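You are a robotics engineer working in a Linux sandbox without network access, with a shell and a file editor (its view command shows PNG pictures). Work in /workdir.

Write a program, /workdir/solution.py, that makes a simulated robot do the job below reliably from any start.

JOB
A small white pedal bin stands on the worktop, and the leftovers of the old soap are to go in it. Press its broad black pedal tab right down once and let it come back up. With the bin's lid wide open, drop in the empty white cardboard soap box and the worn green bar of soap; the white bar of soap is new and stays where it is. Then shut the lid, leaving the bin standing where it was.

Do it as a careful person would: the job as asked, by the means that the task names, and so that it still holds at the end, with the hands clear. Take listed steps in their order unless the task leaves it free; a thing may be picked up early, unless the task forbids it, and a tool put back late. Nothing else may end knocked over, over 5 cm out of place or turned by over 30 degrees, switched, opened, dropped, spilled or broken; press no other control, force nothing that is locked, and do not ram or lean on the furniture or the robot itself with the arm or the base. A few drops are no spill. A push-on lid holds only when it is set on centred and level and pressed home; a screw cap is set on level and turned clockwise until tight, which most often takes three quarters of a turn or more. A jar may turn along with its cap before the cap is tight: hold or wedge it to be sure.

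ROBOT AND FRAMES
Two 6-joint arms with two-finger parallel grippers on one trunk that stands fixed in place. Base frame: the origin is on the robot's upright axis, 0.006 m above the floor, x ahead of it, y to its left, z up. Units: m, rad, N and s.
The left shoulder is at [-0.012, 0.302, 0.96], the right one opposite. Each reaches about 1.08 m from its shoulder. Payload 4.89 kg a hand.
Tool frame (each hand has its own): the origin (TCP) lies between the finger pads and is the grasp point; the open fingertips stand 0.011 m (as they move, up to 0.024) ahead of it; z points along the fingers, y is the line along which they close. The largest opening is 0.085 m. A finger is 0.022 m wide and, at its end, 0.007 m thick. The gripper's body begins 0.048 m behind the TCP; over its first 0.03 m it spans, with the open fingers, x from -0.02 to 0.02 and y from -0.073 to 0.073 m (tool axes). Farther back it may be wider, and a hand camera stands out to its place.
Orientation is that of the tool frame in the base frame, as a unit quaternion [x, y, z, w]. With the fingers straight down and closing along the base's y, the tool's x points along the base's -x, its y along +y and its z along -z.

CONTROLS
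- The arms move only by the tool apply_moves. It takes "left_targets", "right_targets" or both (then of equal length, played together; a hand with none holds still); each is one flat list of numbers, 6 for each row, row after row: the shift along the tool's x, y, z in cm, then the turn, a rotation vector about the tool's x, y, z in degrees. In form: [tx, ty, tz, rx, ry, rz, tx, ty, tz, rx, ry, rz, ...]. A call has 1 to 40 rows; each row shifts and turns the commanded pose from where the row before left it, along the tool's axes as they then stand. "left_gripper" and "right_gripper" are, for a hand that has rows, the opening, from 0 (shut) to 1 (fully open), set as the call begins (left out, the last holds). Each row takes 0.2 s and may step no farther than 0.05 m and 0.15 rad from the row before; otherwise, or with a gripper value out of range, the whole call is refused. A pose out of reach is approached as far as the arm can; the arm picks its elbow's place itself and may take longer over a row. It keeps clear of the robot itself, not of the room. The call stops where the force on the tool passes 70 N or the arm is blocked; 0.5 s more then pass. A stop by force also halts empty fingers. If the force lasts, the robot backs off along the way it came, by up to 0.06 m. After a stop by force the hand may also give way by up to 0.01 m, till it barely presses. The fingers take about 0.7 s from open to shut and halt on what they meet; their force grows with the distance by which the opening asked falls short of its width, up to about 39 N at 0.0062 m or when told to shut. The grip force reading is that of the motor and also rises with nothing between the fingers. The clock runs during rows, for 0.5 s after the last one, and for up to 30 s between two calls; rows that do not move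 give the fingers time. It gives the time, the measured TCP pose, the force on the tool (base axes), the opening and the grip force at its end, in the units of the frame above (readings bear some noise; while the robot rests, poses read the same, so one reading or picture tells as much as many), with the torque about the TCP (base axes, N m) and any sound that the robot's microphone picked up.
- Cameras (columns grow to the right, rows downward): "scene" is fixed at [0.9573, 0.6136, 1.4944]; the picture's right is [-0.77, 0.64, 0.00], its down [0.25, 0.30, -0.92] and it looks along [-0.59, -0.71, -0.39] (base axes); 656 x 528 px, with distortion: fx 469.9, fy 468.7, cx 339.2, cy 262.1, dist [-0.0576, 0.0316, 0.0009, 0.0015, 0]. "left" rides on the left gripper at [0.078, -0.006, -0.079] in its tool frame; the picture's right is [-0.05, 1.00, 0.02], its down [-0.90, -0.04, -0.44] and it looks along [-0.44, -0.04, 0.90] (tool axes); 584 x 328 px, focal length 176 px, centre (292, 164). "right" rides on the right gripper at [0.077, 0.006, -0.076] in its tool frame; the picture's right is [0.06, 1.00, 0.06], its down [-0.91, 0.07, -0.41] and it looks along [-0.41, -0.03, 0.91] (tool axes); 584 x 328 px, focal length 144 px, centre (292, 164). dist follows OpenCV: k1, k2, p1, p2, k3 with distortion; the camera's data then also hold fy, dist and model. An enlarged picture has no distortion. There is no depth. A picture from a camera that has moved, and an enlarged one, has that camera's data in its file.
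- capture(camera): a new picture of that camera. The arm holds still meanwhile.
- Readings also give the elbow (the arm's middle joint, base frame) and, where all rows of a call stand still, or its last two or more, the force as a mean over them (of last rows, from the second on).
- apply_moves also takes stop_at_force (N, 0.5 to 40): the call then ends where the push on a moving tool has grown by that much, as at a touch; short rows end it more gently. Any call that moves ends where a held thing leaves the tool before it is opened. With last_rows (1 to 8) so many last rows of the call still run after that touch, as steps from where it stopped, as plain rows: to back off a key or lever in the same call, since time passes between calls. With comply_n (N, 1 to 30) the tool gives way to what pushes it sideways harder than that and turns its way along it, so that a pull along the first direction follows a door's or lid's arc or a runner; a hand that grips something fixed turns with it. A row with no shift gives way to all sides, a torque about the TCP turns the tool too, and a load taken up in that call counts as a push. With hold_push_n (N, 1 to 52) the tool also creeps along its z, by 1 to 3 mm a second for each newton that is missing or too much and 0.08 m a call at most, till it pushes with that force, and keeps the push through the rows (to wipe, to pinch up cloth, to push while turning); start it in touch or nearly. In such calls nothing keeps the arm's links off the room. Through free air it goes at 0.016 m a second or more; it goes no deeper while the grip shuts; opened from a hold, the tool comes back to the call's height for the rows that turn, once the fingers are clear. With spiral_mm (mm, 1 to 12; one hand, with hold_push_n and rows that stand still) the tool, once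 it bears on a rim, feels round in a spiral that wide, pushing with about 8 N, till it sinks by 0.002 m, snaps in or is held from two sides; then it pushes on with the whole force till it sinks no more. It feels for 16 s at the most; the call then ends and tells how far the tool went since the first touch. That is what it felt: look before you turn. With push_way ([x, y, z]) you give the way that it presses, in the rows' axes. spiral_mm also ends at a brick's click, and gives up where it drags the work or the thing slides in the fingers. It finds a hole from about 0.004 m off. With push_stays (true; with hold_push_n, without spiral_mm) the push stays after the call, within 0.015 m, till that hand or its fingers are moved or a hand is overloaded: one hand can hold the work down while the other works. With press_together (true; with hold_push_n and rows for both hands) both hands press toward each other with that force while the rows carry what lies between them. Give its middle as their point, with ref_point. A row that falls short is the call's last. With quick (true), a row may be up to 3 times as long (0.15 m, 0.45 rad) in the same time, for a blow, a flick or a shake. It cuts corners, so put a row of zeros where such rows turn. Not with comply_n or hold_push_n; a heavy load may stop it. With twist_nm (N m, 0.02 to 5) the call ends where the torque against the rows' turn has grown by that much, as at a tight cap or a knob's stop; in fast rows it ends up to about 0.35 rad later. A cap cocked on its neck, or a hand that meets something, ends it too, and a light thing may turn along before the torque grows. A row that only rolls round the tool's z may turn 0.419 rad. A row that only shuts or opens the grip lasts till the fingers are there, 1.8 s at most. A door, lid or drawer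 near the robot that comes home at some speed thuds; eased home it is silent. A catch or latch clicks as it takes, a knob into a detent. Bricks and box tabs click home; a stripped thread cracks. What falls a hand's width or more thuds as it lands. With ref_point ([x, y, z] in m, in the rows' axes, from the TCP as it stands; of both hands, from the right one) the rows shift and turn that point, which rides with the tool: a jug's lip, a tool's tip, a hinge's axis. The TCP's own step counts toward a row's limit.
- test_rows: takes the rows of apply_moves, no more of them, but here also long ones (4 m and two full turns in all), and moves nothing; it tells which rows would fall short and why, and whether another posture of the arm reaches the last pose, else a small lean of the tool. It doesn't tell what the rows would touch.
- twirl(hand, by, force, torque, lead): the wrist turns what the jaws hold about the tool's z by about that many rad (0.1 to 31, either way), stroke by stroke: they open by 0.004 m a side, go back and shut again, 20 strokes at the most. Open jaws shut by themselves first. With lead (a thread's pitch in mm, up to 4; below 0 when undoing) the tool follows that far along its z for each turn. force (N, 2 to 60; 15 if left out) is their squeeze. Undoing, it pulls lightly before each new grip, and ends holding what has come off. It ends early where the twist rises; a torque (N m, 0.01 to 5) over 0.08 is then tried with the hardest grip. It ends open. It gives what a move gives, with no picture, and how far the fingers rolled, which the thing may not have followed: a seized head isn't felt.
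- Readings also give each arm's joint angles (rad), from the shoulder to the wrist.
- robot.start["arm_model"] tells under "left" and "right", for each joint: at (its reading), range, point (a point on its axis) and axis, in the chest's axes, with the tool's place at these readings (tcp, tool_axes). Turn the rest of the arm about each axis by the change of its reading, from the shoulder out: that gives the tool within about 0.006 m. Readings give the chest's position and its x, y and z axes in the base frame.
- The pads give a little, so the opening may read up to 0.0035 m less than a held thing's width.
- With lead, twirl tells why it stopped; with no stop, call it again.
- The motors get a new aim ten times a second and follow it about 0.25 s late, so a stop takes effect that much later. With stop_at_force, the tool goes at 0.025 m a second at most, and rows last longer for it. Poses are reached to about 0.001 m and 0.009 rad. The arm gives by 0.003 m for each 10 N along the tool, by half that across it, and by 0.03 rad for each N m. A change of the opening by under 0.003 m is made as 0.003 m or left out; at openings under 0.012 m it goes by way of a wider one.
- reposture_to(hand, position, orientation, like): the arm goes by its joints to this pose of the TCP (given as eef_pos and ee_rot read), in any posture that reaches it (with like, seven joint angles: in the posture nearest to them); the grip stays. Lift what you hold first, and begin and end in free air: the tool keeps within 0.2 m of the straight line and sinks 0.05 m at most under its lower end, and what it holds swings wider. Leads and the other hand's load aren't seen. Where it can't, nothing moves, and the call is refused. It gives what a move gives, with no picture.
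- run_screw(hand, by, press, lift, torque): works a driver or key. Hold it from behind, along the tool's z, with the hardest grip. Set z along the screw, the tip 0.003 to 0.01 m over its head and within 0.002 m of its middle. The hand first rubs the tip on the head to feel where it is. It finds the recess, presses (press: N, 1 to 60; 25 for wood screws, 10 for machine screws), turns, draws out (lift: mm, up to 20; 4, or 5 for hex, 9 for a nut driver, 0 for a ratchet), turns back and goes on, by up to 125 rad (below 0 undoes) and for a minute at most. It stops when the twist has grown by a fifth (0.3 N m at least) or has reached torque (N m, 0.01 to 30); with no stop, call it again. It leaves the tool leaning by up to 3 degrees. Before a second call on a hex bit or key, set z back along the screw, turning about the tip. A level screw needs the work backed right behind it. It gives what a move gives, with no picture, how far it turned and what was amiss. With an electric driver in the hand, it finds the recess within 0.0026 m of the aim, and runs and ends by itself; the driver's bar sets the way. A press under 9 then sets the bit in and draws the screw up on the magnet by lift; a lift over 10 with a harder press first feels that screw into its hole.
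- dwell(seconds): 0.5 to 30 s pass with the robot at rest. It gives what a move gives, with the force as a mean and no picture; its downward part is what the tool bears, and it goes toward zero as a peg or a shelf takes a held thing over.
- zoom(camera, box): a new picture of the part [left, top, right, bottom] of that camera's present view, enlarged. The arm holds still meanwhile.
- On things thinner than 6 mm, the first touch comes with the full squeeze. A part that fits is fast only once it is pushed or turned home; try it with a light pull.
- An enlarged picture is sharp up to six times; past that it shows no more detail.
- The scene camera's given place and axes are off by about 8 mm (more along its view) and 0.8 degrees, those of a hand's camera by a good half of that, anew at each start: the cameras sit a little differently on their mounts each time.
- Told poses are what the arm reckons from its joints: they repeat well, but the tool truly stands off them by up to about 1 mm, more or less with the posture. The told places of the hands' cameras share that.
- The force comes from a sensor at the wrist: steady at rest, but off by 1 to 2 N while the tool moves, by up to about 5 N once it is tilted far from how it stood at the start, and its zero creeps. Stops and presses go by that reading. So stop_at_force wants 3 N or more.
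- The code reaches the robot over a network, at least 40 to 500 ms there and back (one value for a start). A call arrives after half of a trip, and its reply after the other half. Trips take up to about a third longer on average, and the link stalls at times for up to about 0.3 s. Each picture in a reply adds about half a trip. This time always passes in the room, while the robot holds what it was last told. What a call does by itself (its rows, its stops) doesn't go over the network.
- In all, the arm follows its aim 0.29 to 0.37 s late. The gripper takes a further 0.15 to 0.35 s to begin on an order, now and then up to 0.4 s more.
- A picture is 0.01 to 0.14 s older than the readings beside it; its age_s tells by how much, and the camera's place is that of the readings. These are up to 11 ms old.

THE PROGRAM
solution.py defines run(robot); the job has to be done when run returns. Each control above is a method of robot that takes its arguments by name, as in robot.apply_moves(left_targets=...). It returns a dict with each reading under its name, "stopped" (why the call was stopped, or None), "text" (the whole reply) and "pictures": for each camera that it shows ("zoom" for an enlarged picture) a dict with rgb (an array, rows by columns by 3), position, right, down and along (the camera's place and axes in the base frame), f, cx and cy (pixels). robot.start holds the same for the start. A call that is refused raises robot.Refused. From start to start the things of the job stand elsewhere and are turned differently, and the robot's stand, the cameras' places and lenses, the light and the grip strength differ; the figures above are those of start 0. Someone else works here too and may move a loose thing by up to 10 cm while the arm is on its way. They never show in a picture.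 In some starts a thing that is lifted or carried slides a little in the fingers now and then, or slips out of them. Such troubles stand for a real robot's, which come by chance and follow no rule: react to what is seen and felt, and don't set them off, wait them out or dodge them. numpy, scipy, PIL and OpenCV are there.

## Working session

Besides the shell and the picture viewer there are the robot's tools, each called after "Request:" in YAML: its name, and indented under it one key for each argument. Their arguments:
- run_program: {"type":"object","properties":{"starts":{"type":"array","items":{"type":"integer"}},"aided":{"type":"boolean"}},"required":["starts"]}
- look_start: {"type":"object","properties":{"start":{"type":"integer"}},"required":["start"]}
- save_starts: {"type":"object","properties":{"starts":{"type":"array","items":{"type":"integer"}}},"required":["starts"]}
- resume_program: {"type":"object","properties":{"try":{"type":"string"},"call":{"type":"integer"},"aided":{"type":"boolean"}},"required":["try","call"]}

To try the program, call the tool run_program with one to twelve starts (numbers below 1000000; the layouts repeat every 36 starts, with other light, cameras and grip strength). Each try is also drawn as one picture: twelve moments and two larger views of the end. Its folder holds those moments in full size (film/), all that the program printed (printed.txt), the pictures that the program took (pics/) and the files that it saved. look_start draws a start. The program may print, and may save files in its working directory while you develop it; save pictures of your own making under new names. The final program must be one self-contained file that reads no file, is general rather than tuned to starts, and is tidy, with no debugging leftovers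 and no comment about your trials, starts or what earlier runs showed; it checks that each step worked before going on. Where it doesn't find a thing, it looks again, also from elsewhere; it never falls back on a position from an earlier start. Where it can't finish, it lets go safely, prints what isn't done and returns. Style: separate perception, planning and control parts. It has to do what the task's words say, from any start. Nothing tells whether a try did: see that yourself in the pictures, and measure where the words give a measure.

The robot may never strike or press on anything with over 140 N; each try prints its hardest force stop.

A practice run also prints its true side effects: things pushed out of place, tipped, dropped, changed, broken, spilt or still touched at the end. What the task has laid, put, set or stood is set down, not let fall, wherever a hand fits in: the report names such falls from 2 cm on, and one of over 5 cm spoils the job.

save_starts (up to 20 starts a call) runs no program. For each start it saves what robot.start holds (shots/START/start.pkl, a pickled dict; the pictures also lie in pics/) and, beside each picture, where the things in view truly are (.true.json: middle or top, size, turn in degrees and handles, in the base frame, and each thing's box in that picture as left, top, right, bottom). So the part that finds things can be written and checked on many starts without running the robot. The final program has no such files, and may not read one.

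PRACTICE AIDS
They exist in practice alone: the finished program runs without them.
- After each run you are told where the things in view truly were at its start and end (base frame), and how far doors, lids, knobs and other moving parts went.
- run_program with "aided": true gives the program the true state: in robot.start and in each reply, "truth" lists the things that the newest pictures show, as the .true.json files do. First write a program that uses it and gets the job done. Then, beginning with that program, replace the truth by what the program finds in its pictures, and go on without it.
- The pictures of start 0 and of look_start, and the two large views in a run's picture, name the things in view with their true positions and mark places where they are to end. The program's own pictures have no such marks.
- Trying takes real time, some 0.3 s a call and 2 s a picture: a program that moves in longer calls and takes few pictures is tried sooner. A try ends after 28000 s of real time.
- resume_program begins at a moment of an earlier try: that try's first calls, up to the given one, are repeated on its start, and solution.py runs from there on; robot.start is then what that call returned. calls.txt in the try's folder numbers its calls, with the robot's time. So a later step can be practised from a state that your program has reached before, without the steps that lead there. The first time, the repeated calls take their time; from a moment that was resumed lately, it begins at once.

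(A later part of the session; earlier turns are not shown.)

```bash
cd /workdir; cat src/a_head.py src/b_perception.py
```

```text
"""Put the empty soap box and the worn green soap into the pedal bin.

One hand presses the pedal while the other waits to take over the raised lid,
which would sink shut again, and swings it back until it stays open.  The two
leftovers are dropped in and the lid is tipped shut onto its damper.

Parts: geometry, shapes, perception, planning, control, the job.
"""
import contextlib
import functools
import itertools
from collections.abc import Callable
from dataclasses import dataclass, replace

import cv2
import numpy as np
from scipy import ndimage
from scipy.spatial.distance import cdist
from scipy.spatial.transform import Rotation

# =============================================================================
# Geometry
# =============================================================================

AHEAD, LEFTWARD, UP = np.eye(3)
HANDS = ("left", "right")
SIDE = {"left": 1.0, "right": -1.0}
OTHER = {"left": "right", "right": "left"}
DEGREE = np.pi / 180


def unit(vector):
    return vector / np.linalg.norm(vector, axis=-1, keepdims=True)


def dot(first, second):
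    return (first * second).sum(axis=-1)


def apart(first, second):
    """The distance between points as seen from above."""
    return np.linalg.norm((first - second)[..., :2], axis=-1)


def turn(axis, angle):
    return Rotation.from_rotvec(np.asarray(axis) * angle).as_matrix()


def facing(direction):
    """Some axes whose third one points this way."""
    z = unit(direction)
    x = unit(np.cross(np.eye(3)[np.argmin(np.abs(z))], z))
    return np.column_stack([x, np.cross(z, x), z])


def heading(yaw):
    return np.stack([np.cos(yaw), np.sin(yaw), np.zeros_like(yaw)], axis=-1)


def grid(*axes):
    """All combinations of the given coordinates, one point to a row."""
    return np.stack(np.meshgrid(*axes, indexing="ij"), axis=-1).reshape(-1, len(axes)).astype(float)


@dataclass(frozen=True)
class Frame:
    """A place and three axes (the columns), both given in the base frame."""

    origin: np.ndarray
    axes: np.ndarray

    @classmethod
    def level(cls, origin, yaw):
        return cls(np.array(origin, float), turn(UP, yaw))

    def world(self, points):
        return self.origin + np.asarray(points) @ self.axes.T

    def local(self, points):
        return (np.asarray(points) - self.origin) @ self.axes

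    def shifted(self, shift):
        return Frame(self.origin + shift, self.axes)

    def carrying(self, inner):
        """The frame that is `inner` as seen from this one."""
        return Frame(self.world(inner.origin), self.axes @ inner.axes)

    def distance(self, other):
        return float(np.linalg.norm(other.origin - self.origin))

    def angle(self, other):
        return float(Rotation.from_matrix(self.axes.T @ other.axes).magnitude())


def circle(radius, height, count=36):
    return radius * heading(np.arange(count) * 2 * np.pi / count) + height * UP


def corners(block):
    return grid(*np.transpose(block))


def rounded(block, radius):
    """Points round a block whose four upright edges are rounded off."""
    core = corners(block + np.array([[radius, radius, 0], [-radius, -radius, 0]]))
    return (core[:, None] + circle(radius, 0, 12)).reshape(-1, 3)


def outside_by(*excesses):
    """Signed distance to a solid from the amounts by which its extents are exceeded."""
    excess = np.stack(np.broadcast_arrays(*excesses))
    return np.sqrt((np.maximum(excess, 0) ** 2).sum(axis=0)) + np.minimum(excess.max(axis=0), 0)


def block_distance(points, block):
    excess = np.abs(points - block.mean(axis=0)) - (block[1] - block[0]) / 2
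    return outside_by(*np.moveaxis(excess, -1, 0))


def tube_distance(points, radius, bottom, top, bore=-np.inf):
    spread, height = np.hypot(points[..., 0], points[..., 1]), points[..., 2]
    return outside_by(np.maximum(spread - radius, bore - spread), np.maximum(height - top, bottom - height))


def behind_block(points, eye, block):
    """Whether a block, taken a little smaller, hides the points from the eye."""
    crossings = ((block + [[0.0004], [-0.0004]])[:, None] - points) / (eye - points + 1e-9)
    return np.maximum(crossings.min(axis=0).max(axis=1), 0) < crossings.max(axis=0).min(axis=1)


def behind_cylinder(points, eye, radius, bottom, top):
    """Whether an upright cylinder about the origin hides the points from the eye."""
    ray = eye - points + 1e-9
    square = (ray[:, :2] ** 2).sum(axis=1)
    middle = -(points[:, :2] * ray[:, :2]).sum(axis=1) / square
    half = np.sqrt(np.maximum(middle ** 2 - ((points[:, :2] ** 2).sum(axis=1) - radius ** 2) / square, 0))
    ends = (np.array([[bottom], [top]]) - points[:, 2]) / ray[:, 2]
    return np.maximum(np.maximum(middle - half, ends.min(axis=0)), 0) < np.minimum(middle + half, ends.max(axis=0))


# =============================================================================
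# Shapes (m).  A block is its lowest and its highest corner.
# =============================================================================

# The bin, from the middle of its foot, with x toward the pedal.
BIN_RADIUS = 0.095
WALL_RADIUS = 0.093
MOUTH_RADIUS = 0.085
FOOT_HEIGHT = 0.025
BAND_HEIGHT = 0.216
RIM_HEIGHT = 0.225
PEDAL = np.array([[0.0955, -0.046, 0.0345], [0.145, 0.046, 0.044]])
PEDAL_STROKE = 0.0225
HINGE_BLOCK = np.array([[-0.0955, -0.035, 0.193], [-0.088, 0.035, 0.235]])
HINGE = np.array([-0.0955, 0.0, 0.229])

# Its lid, in the same coordinates while it is shut.
LID_BOTTOM, LID_SHOULDER, LID_TOP = 0.228, 0.237, 0.261
LID_TAB = np.array([[0.085, -0.036, 0.229], [0.115, 0.036, 0.235]])
LID_ON_PEDAL = 68 * DEGREE
LID_STAYS = 88 * DEGREE
LID_WIDE_OPEN = 94 * DEGREE

# Half the length, width and height of the leftovers; the fingers close across the width.
BOX_FLAT = np.array([0.0605, 0.031, 0.0175])  # with its open flap
BOX_UPSIDE_DOWN = np.array([0.0445, 0.031, 0.0175])
BOX_ON_SIDE = np.array([0.0445, 0.017, 0.031])
BOX_ON_END = np.array([0.017, 0.031, 0.0445])
SOAP_HALF = np.array([0.0395, 0.0255, 0.011])

# The water jug, which may stand close to the soap.
JUG_FOOT_RADIUS, JUG_RADIUS, JUG_HEIGHT, JUG_HANDLE = 0.042, 0.052, 0.125, 0.04

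FULL_OPENING = 0.085


def tip_reach(opening):
    """How far the fingertips stand ahead of the TCP at this opening."""
    return np.sqrt(0.0575 ** 2 - (opening / 2 - 0.0055) ** 2) - 0.033


def lid_frame(bin_frame, angle):
    swing = turn(LEFTWARD, -angle)
    return bin_frame.carrying(Frame(HINGE - swing @ HINGE, swing))


# =============================================================================
# Perception
# =============================================================================

STRONG_EDGE, FAINT_EDGE = 0.35, 0.05  # steps in log brightness: black on white, clear on white
TINT_EDGE = 0.02  # step in the log of red over blue: the cool white of card on the warm white worktop
SURE_SCORE = 0.75  # which no look-alike reaches


@dataclass(frozen=True)
class Outline:
    """Short straight pieces of a thing's edges.

    A piece that is `signed` runs clockwise round something dark in the picture;
    of the others it isn't known which side is the brighter.
    """

    ends: np.ndarray
    signed: np.ndarray

    @classmethod
    def along(cls, polyline, spacing, signed):
        run = np.r_[0, np.cumsum(np.linalg.norm(np.diff(polyline, axis=0), axis=1))]
        stations = np.linspace(0, run[-1], max(1, round(run[-1] / spacing)) + 1)
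        points = np.column_stack([np.interp(stations, run, column) for column in np.transpose(polyline)])
        return cls(np.stack([points[:-1], points[1:]], axis=1), np.full(len(points) - 1, signed))

    @classmethod
    def joined(cls, outlines):
        return cls(np.concatenate([o.ends for o in outlines]), np.concatenate([o.signed for o in outlines]))

    @property
    def middles(self):
        return self.ends.mean(axis=1)

    def without(self, hidden):
        return Outline(self.ends[~hidden], self.signed[~hidden])


@dataclass(frozen=True)
class Sighting:
    """Where a thing was seen, and how well (0 to 1) it matched."""

    frame: Frame
    score: float
    half: np.ndarray = None  # of a loose thing: half its length, width and height as it lies

    def agrees_with(self, other):
        """Whether a loose thing, whose two ends look alike, lies the same in both."""
        return (other is not None and self.frame.distance(other.frame) < 0.02
                and abs(self.frame.axes[:, 0] @ other.frame.axes[:, 1]) < 0.2)


def best_of(sightings, least=-np.inf):
    return max((s for s in sightings if s and s.score >= least), key=lambda s: s.score, default=None)


class View:
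    """A picture without distortion, and the camera that took it."""

    def __init__(self, picture, shift=0.0):
        self.rgb = picture["rgb"]
        self.size = np.array(self.rgb.shape[1::-1])
        self.eye = np.asarray(picture["position"], float) + shift
        self.axes = np.column_stack([picture["right"], picture["down"], picture["along"]])
        self.focal = picture["f"]
        self.centre = np.array([picture["cx"], picture["cy"]]) - 0.5
        self.brightness = np.log(self.rgb.mean(axis=2, dtype=np.float32) + 8)
        self.white = np.percentile(self.brightness, 85)
        self.usable = np.pad(np.ones(self.size[::-1] - 4, np.float32), 2)
        self._slopes = {}

    def mask(self, points):
        """Leave out the part of the picture that a convex thing covers."""
        points = points[self.depth(points) > 0.004]
        if len(points) > 2:
            cv2.fillConvexPoly(self.usable, cv2.convexHull(np.round(self.project(points)).astype(np.int32)), 0)
            self._slopes.clear()

    def mask_spheres(self, centres, radii):
        for centre, radius in zip(centres, radii):
            if self.depth(centre) > 0.01 and np.linalg.norm(centre - self.eye) > 1.8 * radius:
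                self.mask(centre + circle(1.1 * radius, 0, 12) @ facing(centre - self.eye).T)

    def depth(self, points):
        return (points - self.eye) @ self.axes[:, 2]

    def project(self, points):
        seen = (points - self.eye) @ self.axes
        return self.centre + self.focal * seen[..., :2] / np.maximum(seen[..., 2:], 1e-3)

    def on_level(self, pixels, height):
        """Where the rays through these pixels meet the level plane at this height."""
        rays = (pixels - self.centre) / self.focal @ self.axes[:, :2].T + self.axes[:, 2]
        return self.eye + rays * (height - self.eye[2]) / np.minimum(rays[..., 2:], -1e-3)

    @staticmethod
    def sample(image, pixels):
        return ndimage.map_coordinates(image, [pixels[..., 1], pixels[..., 0]], order=1)

    def shows(self, points):
        return (self.sample(self.usable, self.project(points)) > 0.5) & (self.depth(points) > 0.01)

    def darkness(self, points):
        """For those of the points that are in view: 0 on white things, even shaded ones, up to 1 on black ones."""
        shade = self.white - self.sample(self.brightness, self.project(points[self.shows(points)]))
        return ramp(shade, 0.5, 0.9)

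    def slopes(self, blur):
        """The brightness gradient, scaled to read the height of a sharp step."""
        if blur not in self._slopes:
            smooth = cv2.GaussianBlur(self.brightness, (0, 0), blur)
            self._slopes[blur] = [cv2.Sobel(smooth, -1, dx, 1 - dx) * (0.31 * blur) * self.usable for dx in (1, 0)]
        return self._slopes[blur]

    def support(self, ends, signed, blur, step):
        """How well (-1 to 1) the picture shows an edge along each piece."""
        pixels = self.project(ends)
        start, run = pixels[..., :1, :], pixels[..., 1:, :] - pixels[..., :1, :]
        stations = start + run * np.linspace(0.06, 0.94, 8)[:, None]
        dx, dy = (self.sample(slope, stations) for slope in self.slopes(blur))
        along = unit(run + 1e-9)
        across = ((dx * along[..., 1] - dy * along[..., 0]) / np.sqrt(step ** 2 + dx ** 2 + dy ** 2)).mean(axis=-1)
        return np.where(signed, across, np.abs(across))

    def weights(self, outline):
        """Each piece's share of the outline's length in the picture; less if little of the outline is in view."""
        shown = self.shows(outline.middles)
        lengths = shown * np.linalg.norm(np.diff(self.project(outline.ends), axis=1)[:, 0], axis=1)
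        return lengths / max(lengths.sum(), 60.0) * min(1.0, 2 * shown.sum() / max(len(shown), 1))

    def match(self, outline, blur, step):
        return float(self.support(outline.ends, outline.signed, blur, step) @ self.weights(outline))

    def silhouette(self, points):
        """The closed line round a convex part, clockwise in the picture."""
        order = cv2.convexHull(self.project(points).astype(np.float32), returnPoints=False)[:, 0]
        return points[np.r_[order, order[0]]]

    def colours(self):
        """The colours as fractions of the picture's white, which the worktop or the bin supplies."""
        colours = cv2.GaussianBlur(self.rgb.astype(np.float32), (0, 0), 1.2)
        low, high = np.percentile(self.brightness, [70, 97])
        return colours / np.median(colours[(self.brightness >= low) & (self.brightness <= high)], axis=0)


def climb(score, steps, halvings=3):
    """The offset from zero at which `score`, which takes many offsets at once, peaks."""
    moves = np.unique(grid(*[(0, -step, step) for step in steps]), axis=0)
    moves = moves[np.argsort(np.count_nonzero(moves, axis=1), kind="stable")]
    offset = np.zeros(len(steps))
    for _ in range(halvings):
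        for _ in range(4):
            best = int(np.argmax(score(offset + moves)))
            offset = offset + moves[best]
            if best == 0:
                break
        moves = moves / 2
    return offset


def align(view, outline_of, frame, step, slack, free_height=False):
    """Slide and turn a thing, known to about `slack`, until its outline lies on the picture's edges."""
    outline = outline_of(view, frame)
    if not view.weights(outline).any():
        return Sighting(frame, 0.0)
    middle = np.average(outline.middles, axis=0, weights=view.weights(outline))
    pixel = view.depth(middle) / view.focal
    slides = facing(middle - view.eye if free_height else UP).T

    def score(offsets, blur):
        spins = Rotation.from_rotvec(offsets[:, 3:] * UP).as_matrix()
        ends = np.einsum("nij,pej->npei", spins, outline.ends - frame.origin)
        ends += (frame.origin + offsets[:, :3] @ slides)[:, None, None]
        return view.support(ends, outline.signed, blur, step) @ view.weights(outline)

    coarse = 2.2 if slack < 15 * pixel else 4.0
    trials = grid(*[np.linspace(-slack, slack, 13)] * 2, [0], [0])
    frame = frame.shifted(trials[np.argmax(score(trials, coarse)), :3] @ slides)
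    for blur in (coarse, 2.2, 1.3):
        offset = climb(functools.partial(score, blur=blur), blur * pixel * np.array([0.5, 0.5, 1.5 * free_height, 7]))
        frame = Frame(frame.origin + offset[:3] @ slides, turn(UP, offset[3]) @ frame.axes)
< truncated lines 371-446 >
... (left + right) / 2), xs[back] - xs[front], (left - right) / 2


# ---- The bin ----

LID_SURFACE = np.vstack([circle(BIN_RADIUS, LID_BOTTOM)] + [
    circle(BIN_RADIUS * np.cos(rise), LID_SHOULDER + (LID_TOP - LID_SHOULDER) * np.sin(rise))
    for rise in np.arange(0, 1.5, 0.2)])
BIN_PARTS = [("rings", np.vstack([circle(BIN_RADIUS, BAND_HEIGHT), circle(BIN_RADIUS, RIM_HEIGHT)])),
             ("rings", np.vstack([circle(BIN_RADIUS, 0), circle(BIN_RADIUS, FOOT_HEIGHT)])),
             ("pedal", rounded(PEDAL, 0.01)), ("hinge", corners(HINGE_BLOCK)),
             ("dome", LID_SURFACE), ("dome", circle(BIN_RADIUS, LID_BOTTOM)), ("tab", rounded(LID_TAB, 0.005))]
BLACK_ON_BODY = np.vstack([grid((0.108, 0.122, 0.136), np.linspace(-0.034, 0.034, 5), [PEDAL[1, 2]]),
                           grid([HINGE_BLOCK[0, 0]], np.linspace(-0.025, 0.025, 4), (0.205, 0.215))])
BLACK_ON_LID = grid((0.101, 0.108), np.linspace(-0.027, 0.027, 5), LID_TAB[:, 2])
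WHITE_ON_LID = np.vstack([circle(radius, level, 8) for radius in (0.02, 0.05) for level in (LID_BOTTOM - 0.001, 0.25)])


def bin_bounds(lid_angle):
    """Points round the bin and all that its lid sweeps up to this angle, with some room to spare."""
    upright = Frame(np.zeros(3), np.eye(3))
    lids = [lid_frame(upright, angle).world(circle(0.13, LID_SHOULDER)) for angle in np.linspace(0, lid_angle, 3)]
    return np.vstack([circle(0.16, 0.0), *lids])


def mask_bin(view, frame, lid_angle):
    view.mask(frame.world(np.vstack([circle(BIN_RADIUS + 0.003, level) for level in (0, RIM_HEIGHT)])))
    for name, points in BIN_PARTS:
        padded = (points[:, None] + circle(0.003, 0, 4)).reshape(-1, 3)
        view.mask((lid_frame(frame, lid_angle) if name in ("dome", "tab") else frame).world(padded))


def behind_bin(points, eye, frame, lid_angle):
    lid = lid_frame(frame, lid_angle)
    return (behind_cylinder(frame.local(points), frame.local(eye), WALL_RADIUS - 0.0012, 0, RIM_HEIGHT)
            | behind_block(frame.local(points), frame.local(eye), PEDAL + [[0.003, 0.003, 0], [-0.003, -0.003, 0]])
            | behind_cylinder(lid.local(points), lid.local(eye), BIN_RADIUS - 0.001, LID_BOTTOM, LID_SHOULDER)
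            | behind_cylinder(lid.local(points), lid.local(eye), 0.085, LID_SHOULDER, 0.246)
            | behind_block(lid.local(points), lid.local(eye), LID_TAB + [[0.002, 0.002, 0], [-0.002, -0.002, 0]]))


def bin_outline(view, frame, lid_angle, parts=("rings", "dome", "pedal", "hinge", "tab")):
    """The visible edges of these parts; all but the lid's dome are black."""
    lid = lid_frame(frame, lid_angle)
    lines = [(view.silhouette((lid if name in ("dome", "tab") else frame).world(points)), name != "dome")
             for name, points in BIN_PARTS if name in parts]
    if "rings" in parts:
        lines.append((view.silhouette(frame.world(circle(WALL_RADIUS, FOOT_HEIGHT)))[::-1], True))
    if "rings" in parts and lid_angle > LID_ON_PEDAL / 2:
        lines.append((view.silhouette(frame.world(circle(MOUTH_RADIUS + 0.002, RIM_HEIGHT))), True))
    outline = Outline.joined([Outline.along(line, 0.012, signed) for line, signed in lines])
    return outline.without(behind_bin(outline.middles, view.eye, frame, lid_angle))


def wrong_tones(view, frame, lid_angle):
    """How many of some points that should be black look white, and the other way round."""
    lid = lid_frame(frame, lid_angle)
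    black, white = (view.darkness(points[~behind_bin(points, view.eye, frame, lid_angle)]) for points in
                    (np.vstack([frame.world(BLACK_ON_BODY), lid.world(BLACK_ON_LID)]), lid.world(WHITE_ON_LID)))
    return (1 - black).sum() + white.sum()


def propose_bins(views, heights, count=3):
    """Places where a white drum seems to stand between two black rings."""
    xs, ys = np.arange(0.3, 0.95, 0.006), np.arange(-0.5, 0.5, 0.006)
    places = grid(xs, ys, heights)
    scores = np.zeros(len(places))
    for view in views:
        lines = cv2.morphologyEx(view.brightness, cv2.MORPH_BLACKHAT, np.ones((9, 9), np.uint8))
        lines = cv2.GaussianBlur(np.minimum(lines, 0.7), (0, 0), 1.5) * view.usable
        dark = np.clip(view.white - 0.5 - view.brightness, 0, 0.7) * view.usable
        bearing = np.arctan2(*(view.eye - places)[:, 1::-1].T)
        near_side = places[:, None] + BIN_RADIUS * heading(bearing[:, None] + np.linspace(-1.0, 1.0, 9))

        def mean_at(image, level):
            return view.sample(image, view.project(near_side + level * UP)).mean(axis=1)

        scores += mean_at(lines, FOOT_HEIGHT / 2) + mean_at(lines, (BAND_HEIGHT + RIM_HEIGHT) / 2)
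        scores -= np.mean([mean_at(2 * lines + dark, level) for level in (0.09, 0.16)], axis=0)
    return places[peaks(scores.reshape(len(xs), len(ys), -1), 9, count)]


def refine_bin(views, frame, lid_angle, free_height=False):
    """The mean of what the views that show the bin well make of a guess."""
    outline_of = functools.partial(bin_outline, lid_angle=lid_angle)
    fits = [align(view, outline_of, frame, STRONG_EDGE, 0.015, free_height) for view in views]
    best = best_of(fits)
    agreeing = [fit.frame for fit in fits if fit is best or fit.score >= 0.7 * best.score
                and fit.frame.distance(best.frame) < 0.025 and fit.frame.angle(best.frame) < 0.15]
    mean = Frame(np.mean([each.origin for each in agreeing], axis=0),
                 Rotation.from_matrix([each.axes for each in agreeing]).mean().as_matrix())
    return Sighting(mean, np.mean([fit.score - 0.01 * wrong_tones(view, fit.frame, lid_angle)
                                   for view, fit in zip(views, fits)]))


def find_bin(views, heights, lid_angle):
    """Find the bin's rings, then the turn that best puts pedal, tab and hinge on what is black."""

    def evidence(frame):
        outlines = [bin_outline(view, frame, lid_angle, ("pedal", "hinge", "tab")) for view in views]
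        return sum(view.support(outline.ends, True, 2.2, STRONG_EDGE).sum() - wrong_tones(view, frame, lid_angle)
                   for view, outline in zip(views, outlines))

    guesses = [max((Frame.level(place, yaw) for yaw in np.arange(0, 360, 6) * DEGREE), key=evidence)
               for place in propose_bins(views, heights)]
    return best_of(refine_bin(views, guess, lid_angle, len(heights) > 1) for guess in guesses)


def measure_lid(view, frame):
    """The lid's angle, or None where the picture doesn't tell."""

    def score(angle, blur):
        outline = bin_outline(view, frame, angle, ("dome", "tab"))
        return view.match(outline, blur, STRONG_EDGE / 2) - 0.02 * wrong_tones(view, frame, angle)

    for _ in range(2):
        rough = max(np.arange(0, 98, 2) * DEGREE, key=lambda angle: score(angle, 4.0))
        body = functools.partial(bin_outline, lid_angle=rough, parts=("rings", "hinge"))
        frame = Frame(align(view, body, frame, STRONG_EDGE, 0.012, free_height=True).frame.origin, frame.axes)
    fine = max(rough + np.arange(-3, 3.1, 0.5) * DEGREE, key=lambda angle: score(angle, 2.2))
    return fine if view.match(bin_outline(view, frame, fine, ("dome", "tab")), 2.2, STRONG_EDGE / 2) > 0.25 else None


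# ---- The soap box ----

CELL = 0.002  # of a picture that is redrawn on a level plane


def rectangle_scores(shade, filling, usable, half):
    """For each cell, how well a rectangle there (half sides in cells) is filled, and the shade rises all round it."""
    sides = []
    for axis, order in enumerate(((1, 0), (0, 1))):
        rise = np.tanh(4 * ndimage.gaussian_filter(shade, 1.3, order=order)) * (usable > 0.99)
        edge = ndimage.uniform_filter1d(rise, int(1.8 * half[1 - axis]), axis=1 - axis)
        sides += [np.roll(sign * edge, -sign * round(half[axis]), axis) for sign in (1, -1)]
    weakest = np.min([cv2.dilate(side, np.ones((7, 5), np.uint8)) for side in sides], axis=0)
    return (np.mean(sides, axis=0) + weakest) / 2 * ndimage.uniform_filter(filling, (1.4 * half).astype(int)) ** 2


def label_scores(brightness, tint, grey, usable, half):
    """For each cell, how well a face there shows the label: a line of dark print beside a blue stripe."""
    length, width = half.astype(int) - 1
    along, across = np.mgrid[-length:length + 1, -width:width + 1] * CELL
    text, stripe = (np.abs(along) < 0.034) & (np.abs(across + 0.0045) < 0.005), np.abs(across - 0.0105) < 0.003

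    def likeness(image, ink):
        pattern = cv2.GaussianBlur(-ink.astype(np.float32), (0, 0), 0.8)
        return np.pad(cv2.matchTemplate(image, pattern, cv2.TM_CCOEFF_NORMED), [[length], [width]])

    either_way = [np.minimum(likeness(brightness, (text + 1.3 * stripe)[:, ::way]),
                             likeness(tint, (text + 4.0 * stripe)[:, ::way])) for way in (1, -1)]
    return ramp(np.maximum(*either_way), 0.45, 0.95) * (ndimage.uniform_filter(grey * usable, 2 * width) > 0.6)


def cell_blur(view, height):
    return max(0.7, 0.5 * CELL * view.focal / (view.eye[2] - height))


def find_block(view, region, height, half, scorer, *images):
    """The best match in the images for the upper face of a block that rests at this height."""
    layers = cv2.GaussianBlur(np.dstack([*images, view.usable]), (0, 0), cell_blur(view, height))
    reach = np.ptp(region, axis=1).max() / 2 + half.max()
    steps = np.arange(-reach, reach, CELL)
    cells = grid(steps, steps, [0]).reshape(len(steps), -1, 3)
    sightings = []
    for yaw in np.arange(0, 180, 3) * DEGREE:
        points = Frame.level([*region.mean(axis=1), height + 2 * half[2]], yaw).world(cells)
        patch = cv2.remap(layers, view.project(points).astype(np.float32), None, cv2.INTER_LINEAR)
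        scores = scorer(*cv2.split(patch), half[:2] / CELL) * within(points, region)
        best = np.unravel_index(np.argmax(scores), scores.shape)
        sightings.append(Sighting(Frame.level(points[best] - half[2] * UP, yaw), scores[best], half))
    return best_of(sightings)


def find_box(view, region, height, tumbled):
    """Find the box by its cooler white, which shadows don't hide; once tumbled, also by its label or its open end."""
    red, _, blue = np.moveaxis(np.log(view.colours + 0.05), -1, 0)
    tint, lightness, grey = (red - blue) / TINT_EDGE, view.colours.mean(axis=-1), greyness(view)
    blur = cell_blur(view, height)
    fine, coarse = (cv2.GaussianBlur(view.brightness, (0, 0), scale * blur) for scale in (1.5, 3))
    plain = grey * ramp(lightness, 0.25, 0.7) * ramp(np.abs(fine - coarse), 0.016, 0.008)
    hollow = grey * ramp(lightness, 0.75, 0.55) * ramp(ndimage.uniform_filter(lightness, int(160 * blur)), 0.5, 0.6)
    find = functools.partial(find_block, view, region, height)
    flat = find(BOX_FLAT, rectangle_scores, tint, plain)
    if not tumbled or flat.score > SURE_SCORE:
        return flat
    on_end = find(BOX_ON_END, rectangle_scores, view.brightness / STRONG_EDGE, hollow)
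    return best_of([flat, find(BOX_UPSIDE_DOWN, rectangle_scores, tint, plain),
                    find(BOX_ON_SIDE, rectangle_scores, tint + 2 * ramp(lightness, 1.0, 0.4), plain),
                    find(BOX_ON_SIDE, label_scores, view.brightness, tint, grey),
                    replace(on_end, score=0.87 * on_end.score)])  # dark patches are common


def box_in_bin(view, frame):
    """Whether the box shows light against the bin's dark floor."""
    floor = frame.world(FOOT_HEIGHT * UP)
    shade = 3 * (cv2.GaussianBlur(view.brightness, (0, 0), 6 * cell_blur(view, floor[2])) - view.brightness) / STRONG_EDGE
    return find_block(view, region_round(floor, 0.05), floor[2], BOX_FLAT, rectangle_scores, shade, view.usable).score > 0.48


# ---- The green soap ----

def green_mask(view):
    red, green, blue = np.moveaxis(view.colours, -1, 0)
    mask = (green > red + 0.055) & (green > blue + 0.04) & (view.usable > 0)
    return cv2.morphologyEx(mask.astype(np.uint8), cv2.MORPH_OPEN, np.ones((3, 3), np.uint8))


def find_soap(view, region, height, tumbled):
    """The green patch in a region of the worktop that best has the soap's size."""
    sightings = []
    for contour in cv2.findContours(green_mask(view), cv2.RETR_EXTERNAL, cv2.CHAIN_APPROX_SIMPLE)[0]:
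        hull = cv2.convexHull(contour)
        if cv2.contourArea(contour) < max(40, 0.7 * cv2.contourArea(hull)):
            continue
        rim = view.on_level(hull[:, 0].astype(float), height + SOAP_HALF[2])
        moments = cv2.moments(rim[:, :2].astype(np.float32) * 1000)
        middle = np.array([moments["m10"], moments["m01"]]) / max(moments["m00"], 1e-9) / 1000
        yaw = np.arctan2(2 * moments["mu11"], moments["mu20"] - moments["mu02"]) / 2
        frame = Frame.level([*middle, height + SOAP_HALF[2]], yaw)
        misfit = np.abs(np.ptp(frame.local(rim), axis=0)[:2] / (2 * SOAP_HALF[:2]) - 1).max()
        if within(middle, region):
            sightings.append(Sighting(frame, 1 - 2 * misfit, SOAP_HALF))
    return best_of(sightings)


def soap_in_bin(view, frame):
    """Whether enough green shows through the bin's mouth."""
    at_rim = view.on_level(np.argwhere(green_mask(view))[:, ::-1], frame.origin[2] + RIM_HEIGHT)
    count = np.count_nonzero(apart(at_rim, frame.origin) < MOUTH_RADIUS - 0.012)
    return count * (view.depth(frame.world(FOOT_HEIGHT * UP)) / view.focal) ** 2 > 5e-4


# ---- The jug ----

def jug_outline(view, frame):
    """The rim, the foot and the flanks, which all show, as the jug is clear."""
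    rim, foot = frame.world(circle(JUG_RADIUS, JUG_HEIGHT)), frame.world(circle(JUG_FOOT_RADIUS, 0))
    return Outline.joined([Outline.along(view.silhouette(points), 0.018, False) for points in (rim, np.vstack([rim, foot]))])


def find_jug(view, region, height):
    """The best match for the jug.  Its outline keeps its shape over each small square of the region."""
    offsets = grid(*[np.arange(-0.018, 0.02, 0.004)] * 2, [0])
    red, _, blue = np.moveaxis(view.colours, -1, 0)
    watery = greyness(view) * ramp(np.abs(blue / (red + 0.01) - 1.09), 0.08, 0.04) * ramp(blue, 0.2, 0.4) * ramp(blue, 1.1, 0.8)
    guesses = []
    for place in grid(*(np.arange(low, high + 0.04, 0.04) for low, high in region), [height]):
        outline = jug_outline(view, Frame.level(place, 0.0))
        inside = place + offsets[:, None] + np.vstack([circle(0.025, level, 6) for level in (0.02, 0.05)])
        scores = view.support(outline.ends + offsets[:, None, None], False, 2.2, FAINT_EDGE) @ view.weights(outline)
        scores *= view.sample(watery * view.usable, view.project(inside)).mean(axis=1)
        guesses.append(Sighting(Frame.level(place + offsets[scores.argmax()], 0.0), scores.max()))
    return best_of(guesses)


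# ---- The things to throw away ----

@dataclass(frozen=True, eq=False)
class Item:
    """How a thing is recognised and held."""

    name: str
    squeeze: float  # by which the opening asked falls short of its width
    find: Callable
    in_bin: Callable


BOX = Item("the soap box", 0.003, find_box, box_in_bin)
SOAP = Item("the green soap", 0.004, find_soap, soap_in_bin)
```

```bash
cd /workdir; cat dev/shim.py; cat dev/v.py; cat dev/t17.py; grep -n SIGHT runs/019_start48/trace.txt | cut -c1-200 | head -14
```

```text
# ---- DEV SHIM ----
import pickle, sys, time, copy
_T={};_LOG=[];_J=[None];_F=open('trace.txt','w')
def _p(*a):print(*a,file=_F,flush=True)
def _truth(r):
    for t in r.get('truth') or []:
        n=t['name']
        if n=='bar of soap' and t.get('size',[0])[0]>0.083:n='white soap'
        _T[n]=t
def _stack():
    f=sys._getframe(2);o=[]
    while f and f.f_code.co_name not in('persist','run'):
        if f.f_code.co_name[0] not in '_<':o.append(f.f_code.co_name)
        f=f.f_back
    return '<'.join(o[:3])
class _R:
    def __init__(s,r):s._r=r;s.start=r.start;s.Refused=r.Refused;_truth(r.start)
    def __getattr__(s,n):
        def f(**k):
            r=getattr(s._r,n)(**k);_truth(r)
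            if n=='apply_moves':
                h='left' if 'left_targets' in k else 'right'
                _p('%.1f'%r['time_s'],h[0],_stack(),len(k[h+'_targets'])//6,r[h+'_eef_pos'],'F',r[h+'_contact_force'],'w',r[h+'_width'],r[h+'_finger_force'],r['stopped'] or '',r.get('heard') or '')
            return r
        return f
_view=Hands.view
def view(self,hand,*a,**k):
    v=_view(self,hand,*a,**k);_LOG.append(dict(view=v,tag=_stack(),hand=hand,truth=copy.deepcopy(_T),scene=_J[0].scene,tool=self.tool(hand),opening=self.opening(hand)));return v
Hands.view=view
_init=Job.__init__
def _i(self,robot):_J[0]=self;_init(self,robot)
Job.__init__=_i
_ml=measure_lid
def measure_lid(v,f):
    a=_ml(v,f);_p('   LID',a and round(a/DEGREE,1),'true',_T.get('pedal bin lid',{}).get('now'),'pedal',_T.get('pedal',{}).get('now'),'binerr',_T.get('pedal bin') and np.round((f.origin-[*_T['pedal bin']['centre'][:2],_T['pedal bin']['foot_top_z'][0]])*1000,1));return a
_sb=Job.seen_in_bin
def _seen(self,hand,item):
    r=_sb(self,hand,item);_p('   AREA',r);return r
Job.seen_in_bin=_seen
_run=run
def _plain(o):
    if isinstance(o,(View,Scene,Frame)):return {'cls':type(o).__name__,**{k:(v.astype('u1') if k=='usable' else _plain(v)) for k,v in vars(o).items() if k in('rgb','eye','axes','focal','centre','usable') or not isinstance(o,View)}}
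    if isinstance(o,tuple):return tuple(_plain(v) for v in o)
    return o
def run(robot):
    try:_run(_R(robot))
    finally:
        pickle.dump([{k:_plain(v) for k,v in e.items()} for e in _LOG],open('views.pkl','wb'));print('cpu',round(time.process_time()),'pics',len(_LOG))
_sg=Job.sight;_LAST=[None]
for _it in(BOX,SOAP):
    def _w(f):
        def g(*a,**k):_LAST[0]=f(*a,**k);return _LAST[0]
        return g
    object.__setattr__(_it,'find',_w(_it.find))
def _sight(self,hand,item,spot,reach):
    r=_sg(self,hand,item,spot,reach);s=_LAST[0];t=_T.get('empty soap box' if item is BOX else 'bar of soap')
    _p('   SIGHT',item.name,'ok' if r else 'no',s and ('%.2f'%s.score,s.frame.origin.round(3).tolist(),round(np.arctan2(*s.frame.axes[1::-1,0])/DEGREE),float(s.half[2])),'true',t and (t['centre'],t['yaw']%180,t['tilt']));return r
Job.sight=_sight
# v.py pattern cols scale slice rundirs
from common import *
E=[e for d in sys.argv[5:] for e in eval('load(d,sys.argv[1])[%s]'%sys.argv[4])]
def im(v):
    a=draw(v);a[(v.usable==0)&(cv2.dilate(v.usable,np.ones((3,3)))>0)]=(255,0,255);return a
mont([im(e['view']) for e in E],'dev/m1.png',int(sys.argv[2]),float(sys.argv[3]),['%s %d %s'%(e['run'],e['i'],e['tag'][:30]) for e in E])
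from common import *
ims=[];L=[]
for d in sys.argv[1:]:
    n=0
    for e in load('runs/'+d,'sight')[2:]:
        t=e['truth']['empty soap box'];v=e['view'];c=np.array(t['centre'])
        if not v.shows(c[None]).all() or n>11 or t['tilt']<20:continue
        n+=1;s=find_box(v,region_round(c,.15),e['scene'].height,True)
        ims.append(crop(v,draw(v),c+circle(.07,0),200)[0]);L.append('%s t%d %.2f h%.0f e%.0f'%(d[-2:],t['tilt'],s.score,s.half[2]*2e3,np.hypot(*(s.frame.origin-c)[:2])*1e3))
print(' | '.join(L))
33:   SIGHT the soap box ok ('0.91', [0.535, 0.333, 0.861], 93, 0.0175) true ([0.538, 0.334, 0.865], 92.0, 0)
35:   SIGHT the soap box ok ('0.85', [0.536, 0.328, 0.861], 93, 0.0175) true ([0.538, 0.334, 0.865], 92.0, 0)
40:   SIGHT INJECT 0.161
47:   SIGHT the soap box no ('0.39', [0.548, 0.112, 0.861], 99, 0.0175) true ([0.547, 0.098, 0.865], 92.0, 0)
49:   SIGHT the soap box no ('0.43', [0.536, 0.115, 0.874], 63, 0.031) true ([0.547, 0.098, 0.865], 92.0, 0)
51:   SIGHT the soap box no ('0.43', [0.554, 0.125, 0.874], 60, 0.031) true ([0.547, 0.098, 0.865], 92.0, 0)
53:   SIGHT the soap box ok ('0.85', [0.552, 0.103, 0.861], 96, 0.0175) true ([0.547, 0.098, 0.865], 92.0, 0)
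55:   SIGHT the soap box ok ('0.44', [0.551, 0.113, 0.861], 87, 0.0175) true ([0.547, 0.098, 0.865], 92.0, 0)
57:   SIGHT the soap box no ('0.49', [0.607, 0.119, 0.874], 111, 0.031) true ([0.547, 0.098, 0.865], 92.0, 0)
59:   SIGHT the soap box no ('0.46', [0.543, 0.083, 0.861], 96, 0.0175) true ([0.547, 0.098, 0.865], 92.0, 0)
61:   SIGHT the soap box no ('0.43', [0.542, 0.101, 0.861], 93, 0.0175) true ([0.547, 0.098, 0.865], 92.0, 0)
63:   SIGHT the soap box no ('0.45', [0.538, 0.113, 0.861], 90, 0.0175) true ([0.547, 0.098, 0.865], 92.0, 0)
65:   SIGHT the soap box no ('0.49', [0.544, 0.103, 0.861], 93, 0.0175) true ([0.547, 0.098, 0.865], 92.0, 0)
67:   SIGHT the soap box ok ('0.85', [0.552, 0.103, 0.861], 96, 0.0175) true ([0.547, 0.098, 0.865], 92.0, 0)
```

```bash
cd /workdir; sed -n 180,262p src/b_perception.py; cat src/d_control.py
```

```text
    frame = frame.shifted(trials[np.argmax(score(trials, coarse)), :3] @ slides)
    for blur in (coarse, 2.2, 1.3):
        offset = climb(functools.partial(score, blur=blur), blur * pixel * np.array([0.5, 0.5, 1.5 * free_height, 7]))
        frame = Frame(frame.origin + offset[:3] @ slides, turn(UP, offset[3]) @ frame.axes)
        outline = outline_of(view, frame)
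    return Sighting(frame, view.match(outline, 1.3, step))


def ramp(values, zero_at, one_at):
    return np.clip((values - zero_at) / (one_at - zero_at), 0, 1)


def greyness(view):
    """1 where a picture is white or grey, 0 where it is coloured."""
    return ramp(np.ptp(view.colours, axis=-1) / (view.colours.mean(axis=-1) + 0.05), 0.24, 0.14)


def region_round(spot, reach):
    """A region is an x range and a y range."""
    return np.column_stack([spot[:2] - reach, spot[:2] + reach])


def within(points, region):
    return ((points[..., :2] >= region[:, 0]) & (points[..., :2] <= region[:, 1])).all(axis=-1)


def peaks(scores, spread, count):
    """Flat indices of the highest local maxima."""
    tops = np.flatnonzero(scores == ndimage.maximum_filter(scores, spread))
    return tops[np.argsort(-scores.ravel()[tops])[:count]]


# ---- The hand's camera ----

PAD_EDGES = np.array([  # of the open finger on the tool's +y side, y counted from the pad's face
    [(-0.011, 0, -0.026), (-0.011, 0, 0.006)], [(-0.008, 0, 0.011), (0.008, 0, 0.011)],
    [(0.011, 0, 0.006), (0.011, 0.0065, 0.006)], [(0.011, 0, 0.006), (0.011, 0, -0.030)],
    [(0.011, 0, -0.030), (0.011, 0.0065, -0.030)]])


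def measure_camera_shift(view, tool, opening):
    """How far the camera truly sits from its told place (tool axes), from how it sees the open fingers."""
    outline = Outline.joined([Outline.along(tool.world(edge[::side] * [1, side, 1]), 0.008, True)
                              for side in (1, -1) for edge in PAD_EDGES + [0, opening / 2, 0]])
    weights = view.weights(outline)

    def score(shifts, blur):
        return view.support(outline.ends - (shifts @ view.axes.T)[:, None, None], True, blur, STRONG_EDGE) @ weights

    across = np.arange(-0.016, 0.0161, 0.002)
    trials = grid(across, across, np.arange(-0.030, 0.0301, 0.003))
    shift = trials[np.argmax(score(trials, 4.0))]
    for blur in (2.2, 1.3):
        shift = shift + climb(lambda offsets: score(shift + offsets, blur), [0.0008] * 3)
    return Sighting(Frame(tool.axes.T @ view.axes @ shift, np.eye(3)), float(score(shift[None], 1.3)[0]))


# ---- The worktop ----

def brightening(views, lines):
    """How consistently the pictures get brighter from each line of points to the next."""
    total = 0.0
    for view in views:
        pixels = view.project(lines)
        slope = ndimage.gaussian_filter1d(view.sample(view.brightness, pixels), 1.5, axis=0, order=1)
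        total += (np.tanh(8 * slope) * ndimage.minimum_filter1d(view.sample(view.usable, pixels), 15, axis=0)).mean(axis=1)
    return total


def find_worktop(views, height):
    """The middle of the worktop's front edge, with x toward the back wall, and its depth and half its width."""
    yaws, xs, ys = np.arange(-25, 25.1, 0.5) * DEGREE, np.arange(0.2, 1.35, 0.004), np.arange(-1.1, 1.1, 0.004)
    across = grid(xs, np.linspace(-0.55, 0.55, 45), [0]).reshape(len(xs), -1, 3)
    rises = np.array([brightening(views, Frame.level(height * UP, yaw).world(across)) for yaw in yaws])
    row, front = np.unravel_index(np.argmax(rises * (xs < 0.65)), rises.shape)
    back = np.argmin(rises[row] * (xs > xs[front] + 0.6))
    edge = Frame.level(xs[front] * heading(yaws[row]) + height * UP, yaws[row])
    rises = brightening(views, edge.world(ys[:, None, None] * LEFTWARD + np.linspace(0.02, 0.3, 15)[:, None] * AHEAD))
    right, left = ys[np.argmax(rises * (ys < -0.6))], ys[np.argmin(rises * (ys > 0.6))]
    return edge.shifted(edge.axes[:, 1] * (left + right) / 2), xs[back] - xs[front], (left - right) / 2


# ---- The bin ----
# =============================================================================
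# Control
# =============================================================================

# How far a hand goes in one row of 0.2 s; it turns by up to TURN_PER_METRE times that.
BRISK, STEADY, GENTLE, CREEPING = 0.04, 0.025, 0.005, 0.001
TURN_PER_METRE = 3.2
ROWS_PER_CALL = 40
TOUCH_FORCE = 5.0
NO_LOAD = np.zeros((0, 4))


def rows_along(pose_at, pace):
    """Rows for apply_moves along a way, given as origins and axes for shares from 0 to 1."""

    def rows(count):
        origins, axes = pose_at(np.linspace(0, 1, count + 1)[:, None])
        shifts = np.einsum("ni,nij->nj", np.diff(origins, axis=0), axes[:-1])
        return shifts, Rotation.from_matrix(np.swapaxes(axes[:-1], 1, 2) @ axes[1:]).as_rotvec()

    longest_shift, longest_turn = (np.linalg.norm(part, axis=1).max() for part in rows(30))
    shifts, turns = rows(1 + int(30 * max(longest_shift / pace, longest_turn / TURN_PER_METRE / max(pace, 0.02))))
    return np.hstack([shifts * 100, turns / DEGREE])


def straight_rows(start, end, pace):
    spin = Rotation.from_matrix(start.axes.T @ end.axes).as_rotvec()
    return rows_along(lambda shares: (start.origin + shares * (end.origin - start.origin),
                                      start.axes @ Rotation.from_rotvec(shares * spin).as_matrix()), pace)


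class Hands:
    """The robot's arms, grippers and hand cameras, addressed in the base frame.

    The methods that move return why they were stopped, or None.
    """

    def __init__(self, robot):
        self.robot = robot
        self.readings = robot.start
        self.loads = dict.fromkeys(HANDS, NO_LOAD)
        self.first_views = {hand: View(robot.start["pictures"][hand]) for hand in HANDS}
        self.first_tools = {hand: self.tool(hand) for hand in HANDS}
        self.camera_shifts = dict.fromkeys(HANDS, np.zeros(3))

    def tool(self, hand):
        return Frame(np.array(self.readings[f"{hand}_eef_pos"]),
                     Rotation.from_quat(self.readings[f"{hand}_ee_rot"]).as_matrix())

    def opening(self, hand):
        return float(np.clip(self.readings[f"{hand}_width"], 0, FULL_OPENING))

    def grips(self, hand):
        return self.readings[f"{hand}_finger_force"] > 2.0 and self.opening(hand) > 0.01

    def arm(self, hand):
        joints = np.delete(self.readings[f"{hand}_joint angles"], 2)  # the third reading is no joint
        return Arm(hand, joints, self.opening(hand), self.loads[hand])

    def _play(self, hand, rows, **options):
        for batch in np.array_split(rows, -(-len(rows) // ROWS_PER_CALL)):
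            self.readings = self.robot.apply_moves(**{f"{hand}_targets": batch.ravel().tolist()}, **options)
            if self.readings["stopped"]:
                break
        return self.readings["stopped"]

    def move(self, hand, poses, pace=STEADY, **options):
        """Go through the poses in straight lines."""
        legs = itertools.pairwise([self.tool(hand), *poses])
        return self._play(hand, np.vstack([straight_rows(*leg, pace) for leg in legs]), **options)

    def feel(self, hand, poses):
        """Go through the poses slowly, and stop at a touch."""
        return self.move(hand, poses, GENTLE, stop_at_force=TOUCH_FORCE)

    def shift(self, hand, by, pace=STEADY, **options):
        return self.move(hand, [self.tool(hand).shifted(by)], pace, **options)

    def travel(self, hand, postures):
        """Go through the postures by even joint motions, pausing at each so that no corner is cut."""
        arm, pace = self.arm(hand), STEADY if len(self.loads[hand]) else BRISK
        rows = []
        for start, end in itertools.pairwise(postures):
            rows += [rows_along(lambda shares: arm.pose(start + shares * (end - start)), pace), np.zeros((1, 6))]
        return self._play(hand, np.vstack(rows))

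    def set_opening(self, hand, opening):
        if abs(opening - self.opening(hand)) > 0.002:
            self._play(hand, np.zeros((6, 6)), **{f"{hand}_gripper": float(opening / FULL_OPENING)})

    def release(self, hand):
        self.set_opening(hand, loose_opening(self.opening(hand)))
        self.loads[hand] = NO_LOAD

    def wait(self, seconds):
        self.readings = self.robot.dwell(seconds=seconds)

    def view(self, hand, points=None, mask_arms=True):
        """A new picture from a hand's camera, enlarged to take in just these points if any are given."""
        tool, first = self.tool(hand), self.first_views[hand]
        low, high = np.zeros(2), first.size
        if points is not None:
            pixels = first.project(self.first_tools[hand].world(tool.local(points)))
            low = np.clip(pixels.min(axis=0), 0, first.size - 60)
            high = np.clip(pixels.max(axis=0), low + 60, first.size)
        picture = self.robot.zoom(camera=hand, box=[int(edge) for edge in (*low, *high)])["pictures"]["zoom"]
        view = View(picture, tool.axes @ self.camera_shifts[hand])
        for arm in map(self.arm, HANDS if mask_arms else ()):
            view.mask_spheres(*arm.spheres(arm.joints))
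        return view

    def calibrate_camera(self, hand):
        tool = self.tool(hand)
        fingers = tool.world(grid((-0.02, 0.025), (-0.06, 0.06), (-0.02, 0.02)))
        shift = measure_camera_shift(self.view(hand, fingers, mask_arms=False), tool, self.opening(hand))
        if shift.score > 0.33:
            self.camera_shifts[hand] = self.camera_shifts[hand] + shift.frame.origin
```

```bash
cd /workdir; OMP_NUM_THREADS=1 python3 dev/v.py sight 4 0.55 2:10 runs/019_start48; ls -la dev/m1.png
```

```text
-rw-r--r-- 1 agent agent 678221 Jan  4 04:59 dev/m1.png
```

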